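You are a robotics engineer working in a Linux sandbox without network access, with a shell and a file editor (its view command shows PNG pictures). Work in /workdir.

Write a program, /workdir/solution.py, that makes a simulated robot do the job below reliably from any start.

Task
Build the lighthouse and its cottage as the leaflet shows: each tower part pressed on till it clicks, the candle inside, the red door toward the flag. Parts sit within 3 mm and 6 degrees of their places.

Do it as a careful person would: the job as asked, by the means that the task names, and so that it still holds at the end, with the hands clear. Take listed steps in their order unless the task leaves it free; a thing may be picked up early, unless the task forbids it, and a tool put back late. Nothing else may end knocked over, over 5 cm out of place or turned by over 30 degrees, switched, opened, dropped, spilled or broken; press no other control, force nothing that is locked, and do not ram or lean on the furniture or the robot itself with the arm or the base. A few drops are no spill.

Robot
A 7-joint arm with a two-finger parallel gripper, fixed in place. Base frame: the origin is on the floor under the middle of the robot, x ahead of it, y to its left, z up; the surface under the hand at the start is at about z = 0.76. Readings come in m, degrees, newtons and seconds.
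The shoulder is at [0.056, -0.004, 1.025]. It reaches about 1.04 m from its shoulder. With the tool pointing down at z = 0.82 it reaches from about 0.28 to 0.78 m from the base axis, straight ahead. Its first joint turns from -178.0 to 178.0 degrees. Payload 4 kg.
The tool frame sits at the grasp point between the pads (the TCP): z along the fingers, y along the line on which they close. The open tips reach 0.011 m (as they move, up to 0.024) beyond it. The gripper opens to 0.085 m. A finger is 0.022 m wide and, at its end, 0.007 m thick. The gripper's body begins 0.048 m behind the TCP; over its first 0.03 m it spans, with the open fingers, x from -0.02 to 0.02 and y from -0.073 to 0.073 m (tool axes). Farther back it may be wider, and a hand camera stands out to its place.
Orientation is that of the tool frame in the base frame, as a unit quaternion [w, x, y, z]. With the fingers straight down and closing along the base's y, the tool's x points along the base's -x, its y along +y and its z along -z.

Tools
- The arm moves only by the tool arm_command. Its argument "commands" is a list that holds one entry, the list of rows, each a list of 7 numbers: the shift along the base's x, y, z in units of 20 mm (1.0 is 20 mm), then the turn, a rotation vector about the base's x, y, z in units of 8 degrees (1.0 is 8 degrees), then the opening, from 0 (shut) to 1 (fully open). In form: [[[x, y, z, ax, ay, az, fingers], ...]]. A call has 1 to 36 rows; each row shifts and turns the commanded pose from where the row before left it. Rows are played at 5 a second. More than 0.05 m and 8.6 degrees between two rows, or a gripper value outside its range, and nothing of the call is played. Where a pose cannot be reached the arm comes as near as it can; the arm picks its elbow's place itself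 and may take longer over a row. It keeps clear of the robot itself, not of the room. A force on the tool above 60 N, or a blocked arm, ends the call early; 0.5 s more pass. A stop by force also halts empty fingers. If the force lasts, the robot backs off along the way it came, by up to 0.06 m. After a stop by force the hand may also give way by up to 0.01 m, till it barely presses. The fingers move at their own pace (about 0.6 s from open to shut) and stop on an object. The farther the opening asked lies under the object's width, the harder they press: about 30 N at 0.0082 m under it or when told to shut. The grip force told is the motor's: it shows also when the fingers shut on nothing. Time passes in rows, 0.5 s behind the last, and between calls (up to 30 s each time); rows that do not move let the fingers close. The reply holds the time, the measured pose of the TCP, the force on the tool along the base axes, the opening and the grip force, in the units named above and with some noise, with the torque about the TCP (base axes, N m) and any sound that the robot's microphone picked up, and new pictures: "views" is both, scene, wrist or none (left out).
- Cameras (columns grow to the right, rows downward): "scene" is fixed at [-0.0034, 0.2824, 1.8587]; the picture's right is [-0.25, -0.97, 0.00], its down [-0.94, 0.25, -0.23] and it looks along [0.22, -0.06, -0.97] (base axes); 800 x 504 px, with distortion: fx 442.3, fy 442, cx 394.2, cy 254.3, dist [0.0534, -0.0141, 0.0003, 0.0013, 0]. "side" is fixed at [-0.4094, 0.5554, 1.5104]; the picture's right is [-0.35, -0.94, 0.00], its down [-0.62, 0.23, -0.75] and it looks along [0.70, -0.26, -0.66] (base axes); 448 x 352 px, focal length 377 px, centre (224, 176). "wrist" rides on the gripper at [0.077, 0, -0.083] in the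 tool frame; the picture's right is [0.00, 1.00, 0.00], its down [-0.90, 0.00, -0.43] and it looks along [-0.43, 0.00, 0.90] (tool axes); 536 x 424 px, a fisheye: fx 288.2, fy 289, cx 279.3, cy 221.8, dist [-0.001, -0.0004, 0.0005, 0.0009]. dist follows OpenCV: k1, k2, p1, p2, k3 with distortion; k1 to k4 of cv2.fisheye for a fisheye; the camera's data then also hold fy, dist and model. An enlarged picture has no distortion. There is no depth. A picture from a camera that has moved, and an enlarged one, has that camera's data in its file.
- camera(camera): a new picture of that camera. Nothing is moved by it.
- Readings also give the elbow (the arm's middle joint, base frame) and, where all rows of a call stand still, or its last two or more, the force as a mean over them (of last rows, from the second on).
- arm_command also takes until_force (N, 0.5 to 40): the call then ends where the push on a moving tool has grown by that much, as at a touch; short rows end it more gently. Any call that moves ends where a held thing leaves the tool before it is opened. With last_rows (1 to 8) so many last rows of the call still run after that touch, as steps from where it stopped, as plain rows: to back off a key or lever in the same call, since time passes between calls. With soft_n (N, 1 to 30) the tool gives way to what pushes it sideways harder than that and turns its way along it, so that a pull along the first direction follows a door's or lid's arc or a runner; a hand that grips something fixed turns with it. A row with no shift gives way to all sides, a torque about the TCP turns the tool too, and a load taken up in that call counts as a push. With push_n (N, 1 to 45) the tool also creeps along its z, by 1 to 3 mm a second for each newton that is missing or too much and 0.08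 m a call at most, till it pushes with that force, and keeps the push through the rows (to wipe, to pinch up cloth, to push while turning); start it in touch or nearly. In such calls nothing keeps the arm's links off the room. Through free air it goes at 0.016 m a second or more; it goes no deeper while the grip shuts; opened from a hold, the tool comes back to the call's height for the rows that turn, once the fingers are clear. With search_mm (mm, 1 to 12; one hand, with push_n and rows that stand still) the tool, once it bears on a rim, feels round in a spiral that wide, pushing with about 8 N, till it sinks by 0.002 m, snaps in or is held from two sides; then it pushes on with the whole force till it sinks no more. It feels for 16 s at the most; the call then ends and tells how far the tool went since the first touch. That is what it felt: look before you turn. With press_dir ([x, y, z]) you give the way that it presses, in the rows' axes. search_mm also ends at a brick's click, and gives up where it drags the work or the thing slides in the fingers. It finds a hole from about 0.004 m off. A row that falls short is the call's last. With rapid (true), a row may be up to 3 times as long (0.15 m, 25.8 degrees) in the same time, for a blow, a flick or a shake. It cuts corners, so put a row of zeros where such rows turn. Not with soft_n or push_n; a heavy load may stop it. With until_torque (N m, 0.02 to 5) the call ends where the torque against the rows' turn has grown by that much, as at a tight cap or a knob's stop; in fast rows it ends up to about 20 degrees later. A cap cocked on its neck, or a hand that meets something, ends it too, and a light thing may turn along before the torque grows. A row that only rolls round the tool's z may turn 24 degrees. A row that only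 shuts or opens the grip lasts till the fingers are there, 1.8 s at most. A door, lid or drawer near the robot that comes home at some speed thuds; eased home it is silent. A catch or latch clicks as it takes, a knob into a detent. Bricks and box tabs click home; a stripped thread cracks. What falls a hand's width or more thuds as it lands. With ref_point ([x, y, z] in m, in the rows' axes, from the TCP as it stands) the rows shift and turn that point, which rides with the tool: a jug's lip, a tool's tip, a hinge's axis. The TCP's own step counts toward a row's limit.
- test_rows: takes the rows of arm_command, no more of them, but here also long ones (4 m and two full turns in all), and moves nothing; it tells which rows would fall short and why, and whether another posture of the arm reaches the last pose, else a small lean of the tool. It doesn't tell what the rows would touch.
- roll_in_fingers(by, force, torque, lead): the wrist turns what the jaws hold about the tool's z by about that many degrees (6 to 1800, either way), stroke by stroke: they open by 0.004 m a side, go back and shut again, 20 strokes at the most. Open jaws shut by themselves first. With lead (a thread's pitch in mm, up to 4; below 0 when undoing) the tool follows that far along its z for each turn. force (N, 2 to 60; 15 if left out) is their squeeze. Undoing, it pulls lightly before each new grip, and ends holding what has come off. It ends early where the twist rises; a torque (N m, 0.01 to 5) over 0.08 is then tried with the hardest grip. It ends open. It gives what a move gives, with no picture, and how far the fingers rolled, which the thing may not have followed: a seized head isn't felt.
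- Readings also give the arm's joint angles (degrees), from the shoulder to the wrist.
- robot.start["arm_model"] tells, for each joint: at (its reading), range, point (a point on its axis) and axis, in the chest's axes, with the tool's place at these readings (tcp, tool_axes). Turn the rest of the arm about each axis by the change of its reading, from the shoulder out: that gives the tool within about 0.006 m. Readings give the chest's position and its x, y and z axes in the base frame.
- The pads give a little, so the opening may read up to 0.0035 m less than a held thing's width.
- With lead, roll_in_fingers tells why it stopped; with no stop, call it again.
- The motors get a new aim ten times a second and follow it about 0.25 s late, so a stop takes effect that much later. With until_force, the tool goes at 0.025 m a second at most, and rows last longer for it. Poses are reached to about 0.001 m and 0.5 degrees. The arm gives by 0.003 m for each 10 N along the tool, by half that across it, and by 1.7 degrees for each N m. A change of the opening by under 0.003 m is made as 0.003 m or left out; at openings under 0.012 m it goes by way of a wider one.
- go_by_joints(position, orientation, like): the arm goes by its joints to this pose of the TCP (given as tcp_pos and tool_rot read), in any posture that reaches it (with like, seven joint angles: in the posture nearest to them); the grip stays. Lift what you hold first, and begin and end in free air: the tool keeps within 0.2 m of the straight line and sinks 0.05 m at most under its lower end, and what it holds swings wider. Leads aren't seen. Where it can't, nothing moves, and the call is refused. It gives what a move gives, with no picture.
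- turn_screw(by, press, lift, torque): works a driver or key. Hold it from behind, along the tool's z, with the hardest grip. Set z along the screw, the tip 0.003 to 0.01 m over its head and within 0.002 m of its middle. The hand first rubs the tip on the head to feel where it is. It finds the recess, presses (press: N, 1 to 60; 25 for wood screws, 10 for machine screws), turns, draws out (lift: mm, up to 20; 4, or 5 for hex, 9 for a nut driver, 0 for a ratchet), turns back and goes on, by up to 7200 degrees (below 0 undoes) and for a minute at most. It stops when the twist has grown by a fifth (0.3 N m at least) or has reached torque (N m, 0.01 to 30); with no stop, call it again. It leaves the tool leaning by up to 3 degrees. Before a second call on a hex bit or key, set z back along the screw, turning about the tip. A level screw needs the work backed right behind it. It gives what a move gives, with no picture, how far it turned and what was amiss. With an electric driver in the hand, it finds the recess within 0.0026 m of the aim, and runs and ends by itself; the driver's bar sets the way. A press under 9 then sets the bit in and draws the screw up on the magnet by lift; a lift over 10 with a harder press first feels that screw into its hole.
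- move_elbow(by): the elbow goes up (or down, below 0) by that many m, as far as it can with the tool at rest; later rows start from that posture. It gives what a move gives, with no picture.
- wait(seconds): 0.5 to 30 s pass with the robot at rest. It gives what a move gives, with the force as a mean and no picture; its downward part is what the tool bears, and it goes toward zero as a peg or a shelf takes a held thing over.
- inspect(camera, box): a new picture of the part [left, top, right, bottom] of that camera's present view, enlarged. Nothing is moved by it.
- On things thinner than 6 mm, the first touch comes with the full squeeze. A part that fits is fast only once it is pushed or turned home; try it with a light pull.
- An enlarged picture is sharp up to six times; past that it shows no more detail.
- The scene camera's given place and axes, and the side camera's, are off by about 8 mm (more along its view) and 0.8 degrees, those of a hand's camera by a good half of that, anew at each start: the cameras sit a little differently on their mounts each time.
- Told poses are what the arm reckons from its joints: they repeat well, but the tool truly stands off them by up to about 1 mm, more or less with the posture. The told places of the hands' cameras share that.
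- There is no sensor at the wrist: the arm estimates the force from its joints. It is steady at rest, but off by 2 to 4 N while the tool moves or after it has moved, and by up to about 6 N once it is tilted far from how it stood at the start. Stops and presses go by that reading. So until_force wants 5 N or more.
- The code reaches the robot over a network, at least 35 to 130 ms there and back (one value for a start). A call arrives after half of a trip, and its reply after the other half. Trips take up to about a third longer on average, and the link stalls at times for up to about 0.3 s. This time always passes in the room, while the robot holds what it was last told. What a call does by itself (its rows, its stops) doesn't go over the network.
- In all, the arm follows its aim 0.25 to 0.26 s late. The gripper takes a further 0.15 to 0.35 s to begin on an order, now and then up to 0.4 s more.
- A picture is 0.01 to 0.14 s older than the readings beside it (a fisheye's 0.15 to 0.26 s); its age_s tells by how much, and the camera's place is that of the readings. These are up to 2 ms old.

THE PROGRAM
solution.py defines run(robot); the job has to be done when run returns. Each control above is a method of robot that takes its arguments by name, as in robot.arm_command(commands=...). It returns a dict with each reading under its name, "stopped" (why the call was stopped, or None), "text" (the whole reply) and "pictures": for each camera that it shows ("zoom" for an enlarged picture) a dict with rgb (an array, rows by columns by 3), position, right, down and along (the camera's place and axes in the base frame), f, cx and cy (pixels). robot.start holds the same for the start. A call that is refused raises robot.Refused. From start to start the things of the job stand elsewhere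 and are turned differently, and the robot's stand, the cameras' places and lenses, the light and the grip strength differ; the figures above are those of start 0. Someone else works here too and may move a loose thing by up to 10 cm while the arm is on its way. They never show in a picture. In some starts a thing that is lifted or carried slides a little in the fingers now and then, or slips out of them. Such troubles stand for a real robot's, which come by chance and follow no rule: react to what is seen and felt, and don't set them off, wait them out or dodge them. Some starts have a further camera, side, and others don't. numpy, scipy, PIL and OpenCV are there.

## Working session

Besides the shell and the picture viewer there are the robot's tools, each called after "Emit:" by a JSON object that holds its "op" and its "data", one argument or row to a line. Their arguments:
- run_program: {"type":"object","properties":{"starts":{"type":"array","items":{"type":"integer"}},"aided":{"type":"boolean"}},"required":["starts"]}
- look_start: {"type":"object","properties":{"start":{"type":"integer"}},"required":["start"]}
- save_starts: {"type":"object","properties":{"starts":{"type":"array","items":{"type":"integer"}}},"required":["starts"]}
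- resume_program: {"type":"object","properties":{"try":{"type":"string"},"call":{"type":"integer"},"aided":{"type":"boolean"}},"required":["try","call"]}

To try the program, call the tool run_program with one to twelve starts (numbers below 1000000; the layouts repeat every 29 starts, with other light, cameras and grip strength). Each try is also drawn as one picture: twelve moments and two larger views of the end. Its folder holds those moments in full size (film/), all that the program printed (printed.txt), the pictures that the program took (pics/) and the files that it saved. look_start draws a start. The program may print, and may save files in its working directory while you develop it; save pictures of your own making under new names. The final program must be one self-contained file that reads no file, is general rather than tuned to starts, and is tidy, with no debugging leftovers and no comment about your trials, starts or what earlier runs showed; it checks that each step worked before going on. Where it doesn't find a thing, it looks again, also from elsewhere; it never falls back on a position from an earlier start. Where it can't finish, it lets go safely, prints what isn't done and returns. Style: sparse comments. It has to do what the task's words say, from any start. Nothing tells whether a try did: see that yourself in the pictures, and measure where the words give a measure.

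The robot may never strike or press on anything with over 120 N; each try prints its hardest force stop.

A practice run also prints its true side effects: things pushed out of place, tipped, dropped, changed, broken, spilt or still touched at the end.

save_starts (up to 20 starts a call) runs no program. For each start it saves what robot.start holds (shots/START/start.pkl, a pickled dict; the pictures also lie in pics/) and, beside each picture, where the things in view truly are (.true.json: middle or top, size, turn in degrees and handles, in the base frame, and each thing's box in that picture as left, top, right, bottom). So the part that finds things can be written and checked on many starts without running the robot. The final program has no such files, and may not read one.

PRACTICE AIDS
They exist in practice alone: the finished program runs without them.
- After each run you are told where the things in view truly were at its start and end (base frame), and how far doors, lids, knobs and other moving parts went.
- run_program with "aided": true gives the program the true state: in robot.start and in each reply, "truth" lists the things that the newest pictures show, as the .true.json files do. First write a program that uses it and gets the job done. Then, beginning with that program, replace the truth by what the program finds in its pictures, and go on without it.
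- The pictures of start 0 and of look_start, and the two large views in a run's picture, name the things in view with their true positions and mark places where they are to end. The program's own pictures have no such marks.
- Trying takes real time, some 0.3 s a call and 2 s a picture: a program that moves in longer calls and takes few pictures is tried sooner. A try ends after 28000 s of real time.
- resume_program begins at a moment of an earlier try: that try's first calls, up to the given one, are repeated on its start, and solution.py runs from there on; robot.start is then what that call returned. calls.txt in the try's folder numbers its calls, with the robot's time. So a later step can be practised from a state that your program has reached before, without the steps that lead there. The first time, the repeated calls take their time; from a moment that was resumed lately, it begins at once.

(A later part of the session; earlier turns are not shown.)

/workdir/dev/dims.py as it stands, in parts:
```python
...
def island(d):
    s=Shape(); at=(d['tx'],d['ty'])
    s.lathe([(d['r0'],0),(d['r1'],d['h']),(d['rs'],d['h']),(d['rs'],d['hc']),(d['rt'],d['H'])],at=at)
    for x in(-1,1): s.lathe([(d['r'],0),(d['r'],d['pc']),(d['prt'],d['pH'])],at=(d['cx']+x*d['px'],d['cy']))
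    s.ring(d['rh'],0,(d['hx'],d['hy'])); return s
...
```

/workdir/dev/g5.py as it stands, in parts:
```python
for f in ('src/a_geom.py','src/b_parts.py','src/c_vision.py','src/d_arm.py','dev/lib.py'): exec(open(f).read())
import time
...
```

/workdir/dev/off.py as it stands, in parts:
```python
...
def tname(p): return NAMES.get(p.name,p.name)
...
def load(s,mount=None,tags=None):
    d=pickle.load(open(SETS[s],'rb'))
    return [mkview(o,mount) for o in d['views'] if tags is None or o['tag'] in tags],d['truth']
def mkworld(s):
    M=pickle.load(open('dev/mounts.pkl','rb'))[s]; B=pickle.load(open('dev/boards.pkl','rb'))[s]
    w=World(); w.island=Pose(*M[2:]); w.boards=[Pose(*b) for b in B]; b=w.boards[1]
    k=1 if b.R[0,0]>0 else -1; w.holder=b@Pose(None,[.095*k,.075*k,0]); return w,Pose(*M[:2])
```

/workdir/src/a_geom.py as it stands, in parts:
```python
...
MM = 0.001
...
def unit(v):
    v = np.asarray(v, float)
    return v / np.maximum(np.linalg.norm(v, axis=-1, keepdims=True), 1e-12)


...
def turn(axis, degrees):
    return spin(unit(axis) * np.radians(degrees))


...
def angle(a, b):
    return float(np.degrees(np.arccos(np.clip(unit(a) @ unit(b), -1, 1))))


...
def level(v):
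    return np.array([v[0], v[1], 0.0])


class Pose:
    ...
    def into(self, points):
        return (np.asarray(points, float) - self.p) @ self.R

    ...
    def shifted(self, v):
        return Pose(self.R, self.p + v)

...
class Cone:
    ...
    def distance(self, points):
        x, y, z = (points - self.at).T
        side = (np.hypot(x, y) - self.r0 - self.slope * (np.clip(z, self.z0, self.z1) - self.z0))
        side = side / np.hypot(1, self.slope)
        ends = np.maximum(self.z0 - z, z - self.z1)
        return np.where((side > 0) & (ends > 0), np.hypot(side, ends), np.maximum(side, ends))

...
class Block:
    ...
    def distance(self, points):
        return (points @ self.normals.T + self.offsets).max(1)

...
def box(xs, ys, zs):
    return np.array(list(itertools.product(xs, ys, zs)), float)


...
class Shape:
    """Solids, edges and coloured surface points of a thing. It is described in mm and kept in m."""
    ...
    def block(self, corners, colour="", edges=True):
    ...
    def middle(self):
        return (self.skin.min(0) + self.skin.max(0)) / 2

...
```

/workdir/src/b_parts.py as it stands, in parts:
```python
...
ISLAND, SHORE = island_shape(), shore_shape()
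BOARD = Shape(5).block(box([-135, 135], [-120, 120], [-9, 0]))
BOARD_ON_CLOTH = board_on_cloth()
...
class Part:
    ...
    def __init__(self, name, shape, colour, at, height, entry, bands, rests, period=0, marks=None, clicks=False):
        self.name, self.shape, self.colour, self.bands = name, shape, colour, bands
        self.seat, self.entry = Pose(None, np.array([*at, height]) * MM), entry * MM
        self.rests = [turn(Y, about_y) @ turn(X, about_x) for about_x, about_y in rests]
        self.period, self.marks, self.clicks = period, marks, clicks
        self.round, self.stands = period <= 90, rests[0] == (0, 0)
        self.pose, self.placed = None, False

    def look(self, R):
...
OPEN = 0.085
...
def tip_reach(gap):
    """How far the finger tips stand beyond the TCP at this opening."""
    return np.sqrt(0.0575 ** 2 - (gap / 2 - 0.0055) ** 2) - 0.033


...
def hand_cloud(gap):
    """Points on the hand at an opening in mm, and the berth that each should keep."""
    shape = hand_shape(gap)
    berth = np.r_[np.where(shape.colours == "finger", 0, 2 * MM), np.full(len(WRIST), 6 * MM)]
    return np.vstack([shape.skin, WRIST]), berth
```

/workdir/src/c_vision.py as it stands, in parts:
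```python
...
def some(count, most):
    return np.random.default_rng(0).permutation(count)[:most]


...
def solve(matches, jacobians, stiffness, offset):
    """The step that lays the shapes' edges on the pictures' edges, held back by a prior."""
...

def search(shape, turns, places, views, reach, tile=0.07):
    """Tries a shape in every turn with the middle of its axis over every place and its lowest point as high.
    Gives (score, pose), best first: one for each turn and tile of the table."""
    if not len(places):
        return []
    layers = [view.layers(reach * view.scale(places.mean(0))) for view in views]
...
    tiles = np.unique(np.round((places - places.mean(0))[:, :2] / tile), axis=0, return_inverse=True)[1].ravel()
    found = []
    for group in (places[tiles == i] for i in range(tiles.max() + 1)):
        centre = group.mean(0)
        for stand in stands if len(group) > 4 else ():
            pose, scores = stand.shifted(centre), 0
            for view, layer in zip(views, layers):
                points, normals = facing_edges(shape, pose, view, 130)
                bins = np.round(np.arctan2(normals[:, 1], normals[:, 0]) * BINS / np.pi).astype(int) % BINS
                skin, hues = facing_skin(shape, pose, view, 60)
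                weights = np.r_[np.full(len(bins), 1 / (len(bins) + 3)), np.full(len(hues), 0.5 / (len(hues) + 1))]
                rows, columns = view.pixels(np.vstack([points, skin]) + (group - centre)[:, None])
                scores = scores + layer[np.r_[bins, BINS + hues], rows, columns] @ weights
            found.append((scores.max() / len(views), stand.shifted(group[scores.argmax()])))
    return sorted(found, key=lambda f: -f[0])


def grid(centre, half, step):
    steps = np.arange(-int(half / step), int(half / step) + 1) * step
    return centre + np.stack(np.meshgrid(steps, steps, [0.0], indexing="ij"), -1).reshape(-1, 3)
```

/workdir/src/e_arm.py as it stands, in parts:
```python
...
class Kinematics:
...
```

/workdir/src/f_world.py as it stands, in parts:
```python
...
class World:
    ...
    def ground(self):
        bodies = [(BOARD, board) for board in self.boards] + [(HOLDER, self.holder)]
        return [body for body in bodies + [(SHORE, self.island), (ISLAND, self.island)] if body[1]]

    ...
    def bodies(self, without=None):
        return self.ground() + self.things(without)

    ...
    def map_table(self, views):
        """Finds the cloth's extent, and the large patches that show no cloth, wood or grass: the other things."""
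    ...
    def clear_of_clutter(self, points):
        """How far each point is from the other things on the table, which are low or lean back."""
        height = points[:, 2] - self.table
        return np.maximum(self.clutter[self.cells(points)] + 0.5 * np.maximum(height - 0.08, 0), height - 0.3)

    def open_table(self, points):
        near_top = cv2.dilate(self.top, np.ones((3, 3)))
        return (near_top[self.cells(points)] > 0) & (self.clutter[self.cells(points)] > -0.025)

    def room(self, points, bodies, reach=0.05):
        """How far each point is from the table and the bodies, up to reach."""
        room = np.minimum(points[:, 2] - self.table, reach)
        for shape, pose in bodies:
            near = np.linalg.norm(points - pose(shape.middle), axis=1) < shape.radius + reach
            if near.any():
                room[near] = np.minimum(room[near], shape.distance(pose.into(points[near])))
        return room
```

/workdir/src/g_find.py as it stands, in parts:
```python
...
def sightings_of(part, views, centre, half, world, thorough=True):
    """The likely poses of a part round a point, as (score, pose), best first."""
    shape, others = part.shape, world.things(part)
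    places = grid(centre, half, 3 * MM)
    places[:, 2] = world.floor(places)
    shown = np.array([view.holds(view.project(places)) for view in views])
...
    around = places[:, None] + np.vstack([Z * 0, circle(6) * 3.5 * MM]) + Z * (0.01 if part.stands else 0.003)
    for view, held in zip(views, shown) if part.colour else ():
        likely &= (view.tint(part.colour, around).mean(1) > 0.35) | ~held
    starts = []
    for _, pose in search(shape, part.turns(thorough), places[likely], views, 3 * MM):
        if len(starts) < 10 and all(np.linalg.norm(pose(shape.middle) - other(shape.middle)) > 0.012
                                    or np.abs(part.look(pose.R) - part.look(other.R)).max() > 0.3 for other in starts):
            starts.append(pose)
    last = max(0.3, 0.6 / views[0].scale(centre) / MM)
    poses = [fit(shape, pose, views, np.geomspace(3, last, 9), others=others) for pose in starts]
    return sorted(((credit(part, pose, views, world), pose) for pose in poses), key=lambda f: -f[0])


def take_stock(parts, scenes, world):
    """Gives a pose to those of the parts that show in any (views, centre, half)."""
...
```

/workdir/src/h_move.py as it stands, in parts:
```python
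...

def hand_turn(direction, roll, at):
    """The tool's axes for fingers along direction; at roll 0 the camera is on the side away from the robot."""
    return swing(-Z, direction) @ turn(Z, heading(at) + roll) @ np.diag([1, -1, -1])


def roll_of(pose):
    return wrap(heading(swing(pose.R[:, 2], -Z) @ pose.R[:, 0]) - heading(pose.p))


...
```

```bash
cd /workdir && python3 - <<'EOF'
p='src/b_parts.py'
s=open(p).read()
s=s.replace("BOARD = Shape(5).block(box([-135, 135], [-120, 120], [-9, 0]))","BOARD = Shape(10).block(box([-135, 135], [-120, 120], [-40, 0]))")
s=s.replace("        self.pose, self.placed = None, False\n","        self.pose, self.placed, self.not_at = None, False, []\n")
open(p,'w').write(s)
p='src/g_find.py'
s=open(p).read()
s=s.replace('''    likely = shown.any(0) & world.open_table(places) & (world.room(places + Z * 0.012, others) > 0)
''','''    likely = shown.any(0) & world.open_table(places)
    if half > 0.05:
        likely &= world.room(places + Z * 0.008, world.bodies(part)) > 0
        for point in part.not_at:
            likely &= np.linalg.norm(level_all(places - point), axis=1) > 0.02
''').replace("level_all(places - point)","(places - point)[:, :2]")
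open(p,'w').write(s)
EOF
cat > src/i_plan.py <<'EOF'


# ---------------------------------------------------------------- choosing grasps

@functools.lru_cache(maxsize=None)
def pad_places(width, bottom, top, pitch):
    """Where the TCP may be, in the plane of a band's axis, for the pads to cover it; with a cost, best first."""
    R, tip = DOWN @ turn(Y, pitch), tip_reach(width * MM) / MM
    axis = np.outer(np.linspace(bottom, top, 24), Z)
    places = axis.mean(0) - box(np.arange(-20, 21, 4), [0], tip - np.arange(-10, 30, 1.2)) @ R.T
    x, _, z = ((axis - places[:, None]) @ R).transpose(2, 0, 1)
    held = np.clip(np.min([11 - np.abs(x), tip - z, z - tip + 36], 0) / 4, 0, 1)
    length = held.mean(1) * (top - bottom)
    off_middle, depth = ((held * a).sum(1) / (held.sum(1) + 1e-9) for a in (x, tip - z))
    cost = 6 / np.clip(length, 0.1, 20) + (off_middle / 9) ** 2 + (depth / 40) ** 2
    order = [i for i in np.argsort(cost) if length[i] > 3.2]
    return places[order] * MM, cost[order]


def unease(R, at):
    """A cheap measure of how awkward the tool's axes are at a place; R and at may be stacks."""
    x, y, z = np.moveaxis(R, -1, 0)
    out = unit(at * [1, 1, 0])
    side = x + x[..., 2:] / (1.001 - z[..., 2:]) * (z - Z)
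    roll = np.degrees(np.arccos(np.clip((unit(side) * out).sum(-1), -1, 1)))
    tilt = np.degrees(np.arccos(np.clip(-z[..., 2], -1, 1)))
    return ((tilt / 50) ** 2 + 99 * (tilt > 68) + (y[..., 2] / 0.4) ** 2 + np.minimum((z * out).sum(-1), 0) ** 2
            + roll / 600 + (np.maximum(roll - 80, 0) / 60) ** 2)


class Stance:
    """The hand round a part: its pose, the opening it comes and goes with and how far back it is clear."""

    def __init__(self, tool, opening, back, cost):
        self.tool, self.opening, self.back, self.cost = tool, opening, back, cost


class Move:
    """A way to take a part and set it down at target; grasp is the tool's pose in the part's frame."""

    def __init__(self, grasp, width, take, leave, target, cost):
        self.grasp, self.width, self.take, self.leave, self.target, self.cost = grasp, width, take, leave, target, cost


class Planner:
    def __init__(self, world, model):
        self.world, self.model = world, model

    def tip_room(self, part, pose, R, places, width):
        """For each TCP place, how far the finger tips stay from everything but the part."""
        tips = box([-11, 0, 11], np.outer([-1, 1], [0.5, 4, 10]).ravel() + np.repeat([-1, 1], 3) * width / 2, [0]) * MM
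        points = pose(places[:, None] + (tips + Z * tip_reach(width * MM)) @ R.T)
        return self.world.room(points.reshape(-1, 3), self.world.bodies(part), 0.01).reshape(len(places), -1).min(1)

    def stance(self, part, pose, grasp, width, rise=0.0):
        """How the hand fits round a part at a pose, or None."""
        world, tool = self.world, pose @ grasp
        skin = grasp.into(part.shape.skin)
        back = tip_reach(width * MM) - skin[np.abs(skin[:, 0]) < 0.02, 2].min() + 0.012
        back = max(back, 0.035)
        joints = [self.model.solve(p) for p in (tool, tool.shifted(-back * tool.R[:, 2]), tool.shifted(Z * (rise + 0.02)))]
        if any(q is None for q in joints):
            return None
        flat = [body for body in world.ground() if body[0] in (BOARD, SHORE)]
        upright = [body for body in world.bodies(part) if body not in flat]
        best = None
        for play, price in ((18, 0), (11, 0.15), (6, 0.6)):
            gap = int(min(width + play, OPEN / MM))
            (opened, berth), (shut, shut_berth) = hand_cloud(gap), hand_cloud(int(width))
            sweep = np.vstack([opened - Z * back * share for share in (0, 0.33, 0.67, 1)])
            own = part.shape.distance(grasp(sweep[np.linalg.norm(grasp(sweep) - part.shape.middle, axis=1)
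                                                  < part.shape.radius + 0.01])).min()
            points, berth = tool(np.vstack([sweep, shut])), np.r_[np.tile(berth, 4), shut_berth]
            low = (world.room(points, flat, 0.02) - berth).min()
            if own < 1.5 * MM or low < 0.7 * MM:
                continue
            beside = (world.room(points, upright, 0.02) - berth).min()
            if beside < 1.5 * MM:
                continue
            crowding = (0.3 * max(1 - low / (3 * MM), 0) ** 2 + 2 * max(1 - beside / (7 * MM), 0) ** 2
                        + 8 * min(max(1 - world.clear_of_clutter(points).min() / 0.02, 0), 2) ** 2)
            cost = price + crowding + max(map(strain, joints))
            if best is None or cost < best.cost:
                best = Stance(tool, gap * MM, back, cost)
            if crowding < 0.15:
                break
        return best

    def move(self, part, targets, steepest, rise=0.0, limit=12.0, pose=None):
        """The best Move from the part's pose to one of (pose, cost), or None.
        steepest limits the angle between the fingers and the part's axis."""
        pose = pose or part.pose
        turns, spots = np.array([t.R for t, _ in targets]), np.array([t.p for t, _ in targets])
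        extras, options = np.array([cost for _, cost in targets]), []
        for band, pitch in itertools.product(part.bands, range(-165, 181, 15)):
            lever = abs((band[1] + band[2]) / 2 * MM - part.shape.middle[2]) / 0.1 + 0.15 * part.bands.index(band)
            for direction in band[3] if abs(pitch) <= steepest else ():
                R = turn(Z, direction) @ DOWN @ turn(Y, pitch)
                here = unease(pose.R @ R, pose.p) + lever + part.stands * 0.3 * min(abs(pitch) / 15, 2)
                if here < limit:
                    there = here + extras + unease(turns @ R, spots)
                    options.append((there.min(), len(options), band, pitch, R, there))
        best = None
        for bound, _, band, pitch, R, there in sorted(options):
            if bound + 0.5 > limit:
                break
            places, costs = pad_places(*band[:3], pitch)
            room, takes = self.tip_room(part, pose, R, places, band[0]), {}
            for k in np.argsort(there)[:8] if room.max() > 0.8 * MM else ():
                least = np.minimum(room, self.tip_room(part, targets[k][0], R, places, band[0]))
                ranks = costs + 0.5 * np.maximum(1 - least / (3 * MM), 0) ** 2 + 99 * (least < 0.8 * MM)
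                i = ranks.argmin()
                grasp, cost = Pose(R, places[i]), there[k] + costs[i]
                if there[k] + ranks[i] + 0.05 > limit:
                    continue
                if i not in takes:
                    takes[i] = self.stance(part, pose, grasp, band[0])
                if takes[i] and cost + takes[i].cost + 0.05 < limit:
                    leave = self.stance(part, targets[k][0], grasp, band[0], rise)
                    if leave and cost + takes[i].cost + leave.cost < limit:
                        limit = cost + takes[i].cost + leave.cost
                        best = Move(grasp, band[0] * MM, takes[i], leave, targets[k][0], limit)
        return best

    def to_seat(self, part, pose=None):
        """The best Move onto the island. The flag may go in at any turn, to be set right afterwards."""
        seat = self.world.island @ part.seat
        if part.stands:
            targets = [(seat @ Pose(turn(Z, yaw)), 0) for yaw in range(0, 360, part.period or 15)]
        else:
            targets = [(seat @ Pose(turn(Z, yaw)), 0.4 * (yaw > 0)) for yaw in range(0, 360, 15)]
        return self.move(part, targets, 15 if part.stands else 75, part.entry + HOVER, 8.0, pose)

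    def free_spots(self, part):
        """Up to three roomy places on the boards."""
        world = self.world
        places = np.vstack([board(grid(0 * Z, 0.081, 0.02)) for board in world.boards])
        room = world.room(places + Z * 0.015, [b for b in world.bodies(part) if b[0] is not BOARD], 0.1, False)
        cost = -room + 0.2 * np.abs(np.linalg.norm(places[:, :2], axis=1) - 0.62)
        cost += 0.06 * np.linalg.norm(places - part.pose.p, axis=1)
        spots = []
        for place in places[np.argsort(cost)]:
            if len(spots) < 3 and all(np.linalg.norm(place - spot) > 0.06 for spot in spots):
                spots.append(place)
        return spots

    def resting(self, part, turns):
        """Poses in which the part lies clear of other things on a board, with their costs."""
        others = [body for body in self.world.bodies(part) if body[0] is not BOARD]
        shape, targets = part.shape, []
        for (rank, spot), R in itertools.product(enumerate(self.free_spots(part)), turns):
            pose = standing(shape, R).shifted(spot)
            if self.world.room(pose(shape.skin[some(len(shape.skin), 150)]), others, 0.02, False).min() > 0.012:
                targets.append((pose, 0.1 * rank))
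        return targets

    def to_board(self, part):
        """The best Move to a place and turn on a board from which the part is easier to take, or None."""
        yaws = [turn(Z, yaw) for yaw in range(0, 360, 30)]
        if part.stands:
            move = self.move(part, self.resting(part, yaws) or [(part.pose, 99)], 180)
            if move or angle(part.pose.R[:, 2], Z) < 60:
                return move
            rolls = [turn(Z, yaw) for yaw in range(0, 360, 15 if part.round else 90)]
            lying = self.resting(part, [yaw @ turn(X, 90) @ roll for yaw in yaws for roll in rolls])
            return self.move(part, lying or [(part.pose, 99)], 180)
        lying = self.resting(part, [yaw @ rest for yaw in yaws for rest in part.rests])
        slant = DOWN @ turn(Y, -60)
        lying = [(pose, cost + 2 * min(unease(pose.R @ turn(Z, yaw) @ slant, pose.p) for yaw in (0, 180)))
                 for pose, cost in lying]
        return self.move(part, lying or [(part.pose, 99)], 180, limit=20.0)
EOF
python3 - <<'EOF'
p='/workdir/src/c_vision.py'
s=open(p).read()
s=s.replace('''    stands = [Pose(R, -level(R[:, 2] * shape.middle[2]) - Z * (shape.skin @ R[2]).min()) for R in turns]
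''','''    stands = [standing(shape, R) for R in turns]
''').replace('''    """Tries a shape in every turn with the middle of its axis over every place and its lowest point as high.''','''    """Tries a shape standing in every turn at every place.''').replace('''def search(shape''','''def standing(shape, R):
    """The pose with that turn whose lowest point is at height 0 and whose axis has its middle over the origin."""
    return Pose(R, -level(R[:, 2] * shape.middle[2]) - Z * (shape.skin @ R[2]).min())


def search(shape''')
open(p,'w').write(s)
p='/workdir/src/f_world.py'
s=open(p).read()
s=s.replace('''reach=0.05):
        """How far each point is from the table and the bodies, up to reach."""
        room = np.minimum(points[:, 2] - self.table, reach)
''','''reach=0.05, table=True):
        """How far each point is from the bodies and the table, up to reach."""
        room = np.minimum(points[:, 2] - self.table, reach) if table else np.full(len(points), reach)
''')
open(p,'w').write(s)
p='/workdir/src/h_move.py'
s=open(p).read()
s=s.replace("@ np.diag([1, -1, -1])","@ DOWN").replace("def hand_turn","DOWN = np.diag([1.0, -1, -1])\nHOVER = 0.025\n\n\ndef hand_turn")
open(p,'w').write(s)
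EOF
cat > dev/p1.py <<'EOF'
exec(open('/workdir/dev/off.py').read())
def desc(m,pose):
    if not m: return 'NONE'
    f=lambda s:'tilt %.0f roll %.0f op %.0f c%.2f'%(angle(s.tool.R[:,2],-Z),roll_of(s.tool),s.opening*1e3,s.cost)
    tip=m.grasp(Z*tip_reach(m.width))
    return 'w%.0f pitch %.0f tip %s | %s | %s | %.2f'%(m.width*1e3,angle(m.grasp.R[:,2],-Z),(tip*1e3).round(),f(m.take),f(m.leave),m.cost)
for s in [int(a) for a in sys.argv[1:]]:
    w,m=mkworld(s); V,T=load(s,m); w.map_table([v for v in V if v.tag in('wide','tower board','cottage board')])
    f=f'dev/stock{s}.pkl'
    if not os.path.exists(f):
        take_stock(w.parts,[([v for v in V if v.tag==n],b.p,.23) for n,b in zip(('tower board','cottage board'),w.boards)],w)
        for p in w.parts:
            vs=[v for v in V if v.tag==tname(p)][:2]
            if vs: p.pose=sightings_of(p,vs,p.pose(p.shape.middle),.021,w)[0][1]
        print(' '.join('%s %.0f'%(p.name[:7],1e3*np.linalg.norm(p.pose(p.shape.middle)-T[tname(p)]['centre'])) for p in w.parts))
        pickle.dump([(p.pose.R,p.pose.p) for p in w.parts],open(f,'wb'))
    for p,q in zip(w.parts,pickle.load(open(f,'rb'))): p.pose=Pose(*q)
    del V
    pl=Planner(w,Kinematics(pickle.load(open(f'shots/{s}/start.pkl','rb')))); print('==',s)
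    for p in w.parts:
        for k in range(3):
            t0=time.time(); mv=pl.to_seat(p); t1=time.time()
            if mv is None or mv.cost>1.5 or t1-t0>2: print('%-13s T%.0f'%(p.name[:13],angle(p.pose.R[:,2],Z)),desc(mv,p.pose),'%.1fs'%(t1-t0),flush=True)
            if mv: break
            mv=pl.to_board(p); print('   stage',desc(mv,p.pose),'%.1fs'%(time.time()-t1),flush=True)
            if not mv: break
            p.pose=mv.target
        p.placed=True; p.pose=w.island@p.seat
EOF
export OMP_NUM_THREADS=1 OPENBLAS_NUM_THREADS=1; (python3 dev/p1.py 0 19 6 10 11 > /tmp/a.txt 2>&1 &  python3 dev/p1.py 3 14 9 13 16 > /tmp/b.txt 2>&1; wait); cat /tmp/a.txt /tmp/b.txt
```

```text
cottage 2 flag 1 roof 1 large w 1 large r 2 small w 2 small r 2 gallery 0 candle 2 lantern 1 dome 1
== 0
flag          T90 NONE 0.3s
   stage NONE 0.2s
roof          T1 w60 pitch 0 tip [0. 0. 2.] | tilt 1 roll -11 op 78 c0.02 | tilt 0 roll 8 op 78 c1.02 | 1.54 0.2s
small white s T18 w48 pitch 15 tip [-7.  5. 12.] | tilt 5 roll 40 op 66 c0.01 | tilt 15 roll 27 op 66 c0.71 | 1.69 0.8s
small red sto T1 w44 pitch 0 tip [ 0.  0. 10.] | tilt 1 roll 3 op 62 c0.00 | tilt 0 roll -2 op 62 c0.28 | 0.69 2.2s
candle        T0 w24 pitch 0 tip [0. 0. 9.] | tilt 0 roll -0 op 42 c0.00 | tilt 0 roll -2 op 42 c0.86 | 1.86 3.8s
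dome          T0 w51 pitch 0 tip [0. 0. 2.] | tilt 0 roll -5 op 69 c0.03 | tilt 0 roll -2 op 69 c0.24 | 1.34 2.2s
cottage 2 flag 1 roof 3 large w 2 large r 1 small w 0 small r 2 gallery 2 candle 0 lantern 1 dome 1
== 19
flag          T90 NONE 0.3s
   stage NONE 0.2s
small white s T16 w48 pitch 15 tip [-5.  5. 12.] | tilt 8 roll 20 op 66 c0.24 | tilt 15 roll 9 op 66 c0.73 | 1.99 0.9s
small red sto T1 w44 pitch 0 tip [ 0.  0. 10.] | tilt 1 roll -4 op 62 c0.00 | tilt 0 roll -6 op 62 c0.28 | 0.70 2.3s
candle        T90 NONE 0.0s
   stage NONE 0.5s
cottage 1 flag 1 roof 1 large w 3 large r 1 small w 4 small r 1 gallery 1 candle 3 lantern 2 dome 2
== 6
flag          T90 NONE 0.3s
   stage NONE 0.2s
candle        T0 w24 pitch 0 tip [0. 0. 9.] | tilt 0 roll -5 op 42 c0.00 | tilt 0 roll -4 op 42 c0.86 | 1.87 3.4s
cottage 4 flag 3 roof 3 large w 4 large r 3 small w 3 small r 4 gallery 4 candle 5 lantern 4 dome 4
== 10
cottage       T1 NONE 0.2s
   stage w56 pitch 15 tip [-3. -5.  8.] | tilt 14 roll -23 op 74 c0.08 | tilt 15 roll 6 op 74 c0.00 | 1.21 0.1s
cottage       T0 NONE 0.7s
   stage w56 pitch 15 tip [-3. -5.  8.] | tilt 15 roll 6 op 74 c0.00 | tilt 15 roll 6 op 74 c0.00 | 1.10 0.4s
cottage       T0 NONE 0.7s
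   stage w56 pitch 15 tip [-3. -5.  8.] | tilt 15 roll 6 op 74 c0.00 | tilt 15 roll 6 op 74 c0.00 | 1.10 0.4s
flag          T83 NONE 0.3s
   stage NONE 0.2s
small white s T1 NONE 1.3s
   stage w48 pitch 30 tip [-3. 10. 10.] | tilt 30 roll 0 op 66 c0.00 | tilt 30 roll 7 op 66 c0.00 | 1.73 1.0s
small white s T0 w48 pitch 15 tip [ 2.  1. 10.] | tilt 15 roll -53 op 66 c0.11 | tilt 15 roll 17 op 66 c0.44 | 1.55 1.3s
small red sto T1 w44 pitch 0 tip [ 0.  0. 10.] | tilt 1 roll -3 op 62 c0.00 | tilt 0 roll 2 op 62 c0.28 | 0.69 2.2s
candle        T2 w24 pitch 0 tip [0. 0. 9.] | tilt 2 roll -3 op 42 c0.00 | tilt 0 roll 2 op 42 c1.11 | 2.11 5.8s
dome          T16 w51 pitch 0 tip [ 0.  0. -0.] | tilt 16 roll 37 op 69 c0.31 | tilt 0 roll 2 op 69 c1.04 | 2.36 2.0s
cottage 1 flag 1 roof 1 large w 1 large r 2 small w 3 small r 2 gallery 1 candle 2 lantern 1 dome 1
== 11
flag          T90 NONE 0.3s
   stage NONE 0.2s
small red sto T1 w44 pitch 0 tip [ 0.  0. 10.] | tilt 1 roll -7 op 62 c0.00 | tilt 0 roll 4 op 62 c0.28 | 0.70 2.2s
candle        T0 w24 pitch 0 tip [0. 0. 9.] | tilt 0 roll -1 op 42 c0.00 | tilt 0 roll 4 op 42 c0.86 | 1.86 3.7s
dome          T0 w51 pitch 15 tip [4. 0. 5.] | tilt 15 roll -17 op 69 c0.05 | tilt 15 roll 4 op 69 c0.24 | 2.18 3.8s
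cottage 1 flag 1 roof 1 large w 2 large r 1 small w 0 small r 1 gallery 2 candle 2 lantern 1 dome 1
== 3
flag          T90 NONE 0.3s
   stage NONE 0.2s
candle        T1 w24 pitch 15 tip [ 3.  2. 12.] | tilt 14 roll -7 op 42 c0.00 | tilt 15 roll -4 op 42 c1.13 | 2.88 4.7s
dome          T1 w51 pitch 0 tip [0. 0. 4.] | tilt 1 roll -6 op 69 c0.06 | tilt 0 roll -4 op 69 c0.24 | 1.55 2.2s
cottage 2 flag 2 roof 2 large w 3 large r 1 small w 2 small r 1 gallery 1 candle 2 lantern 1 dome 2
== 14
flag          T90 NONE 0.3s
   stage NONE 0.2s
roof          T1 w60 pitch 0 tip [0. 0. 2.] | tilt 1 roll 48 op 78 c0.01 | tilt 0 roll -25 op 78 c1.02 | 1.63 0.2s
small white s T1 w48 pitch 15 tip [-2.  5. 12.] | tilt 15 roll -6 op 66 c0.00 | tilt 15 roll -30 op 66 c0.68 | 1.65 1.3s
candle        T27 w24 pitch 15 tip [-2.  4. 12.] | tilt 12 roll -78 op 42 c0.00 | tilt 15 roll -0 op 42 c1.13 | 3.05 2.4s
dome          T0 w51 pitch 0 tip [0. 0. 2.] | tilt 0 roll -2 op 69 c0.01 | tilt 0 roll -0 op 69 c0.24 | 1.31 2.1s
cottage 1 flag 1 roof 3 large w 1 large r 2 small w 2 small r 2 gallery 2 candle 2 lantern 1 dome 2
== 9
flag          T90 NONE 0.2s
   stage NONE 0.2s
roof          T1 w60 pitch 15 tip [-4.  5.  6.] | tilt 14 roll 79 op 78 c0.24 | tilt 15 roll 11 op 78 c0.72 | 2.14 0.3s
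small red sto T1 w44 pitch 0 tip [ 0.  0. 10.] | tilt 1 roll 2 op 62 c0.00 | tilt 0 roll 5 op 62 c0.28 | 0.69 2.1s
candle        T0 w24 pitch 0 tip [0. 0. 9.] | tilt 0 roll 5 op 42 c0.00 | tilt 0 roll 5 op 42 c0.86 | 1.87 3.4s
dome          T0 w51 pitch 0 tip [0. 0. 2.] | tilt 0 roll 7 op 69 c0.01 | tilt 0 roll 5 op 69 c0.24 | 1.33 2.3s
cottage 1 flag 1 roof 1 large w 2 large r 2 small w 3 small r 3 gallery 2 candle 2 lantern 1 dome 0
== 13
flag          T90 NONE 0.2s
   stage NONE 0.2s
small white s T1 w48 pitch 15 tip [-2.  5. 12.] | tilt 15 roll -5 op 66 c0.00 | tilt 15 roll 5 op 66 c0.68 | 1.61 2.4s
small red sto T1 w44 pitch 0 tip [ 0.  0. 10.] | tilt 1 roll -4 op 62 c0.00 | tilt 0 roll 5 op 62 c0.28 | 0.70 2.1s
candle        T3 w24 pitch 0 tip [0. 0. 9.] | tilt 3 roll 7 op 42 c0.00 | tilt 0 roll 5 op 42 c0.86 | 1.89 3.4s
cottage 2 flag 2 roof 2 large w 3 large r 2 small w 2 small r 4 gallery 1 candle 2 lantern 1 dome 1
== 16
flag          T90 NONE 0.3s
   stage NONE 0.2s
small red sto T1 w44 pitch 0 tip [ 0.  0. 10.] | tilt 1 roll 5 op 62 c0.00 | tilt 0 roll -1 op 62 c0.28 | 0.69 2.1s
candle        T11 w24 pitch 0 tip [0. 0. 9.] | tilt 11 roll -67 op 42 c0.00 | tilt 0 roll -1 op 42 c0.86 | 2.03 4.0s
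dome          T0 w51 pitch 0 tip [0. 0. 2.] | tilt 0 roll -2 op 69 c0.05 | tilt 0 roll -1 op 69 c0.24 | 1.35 2.0s
```

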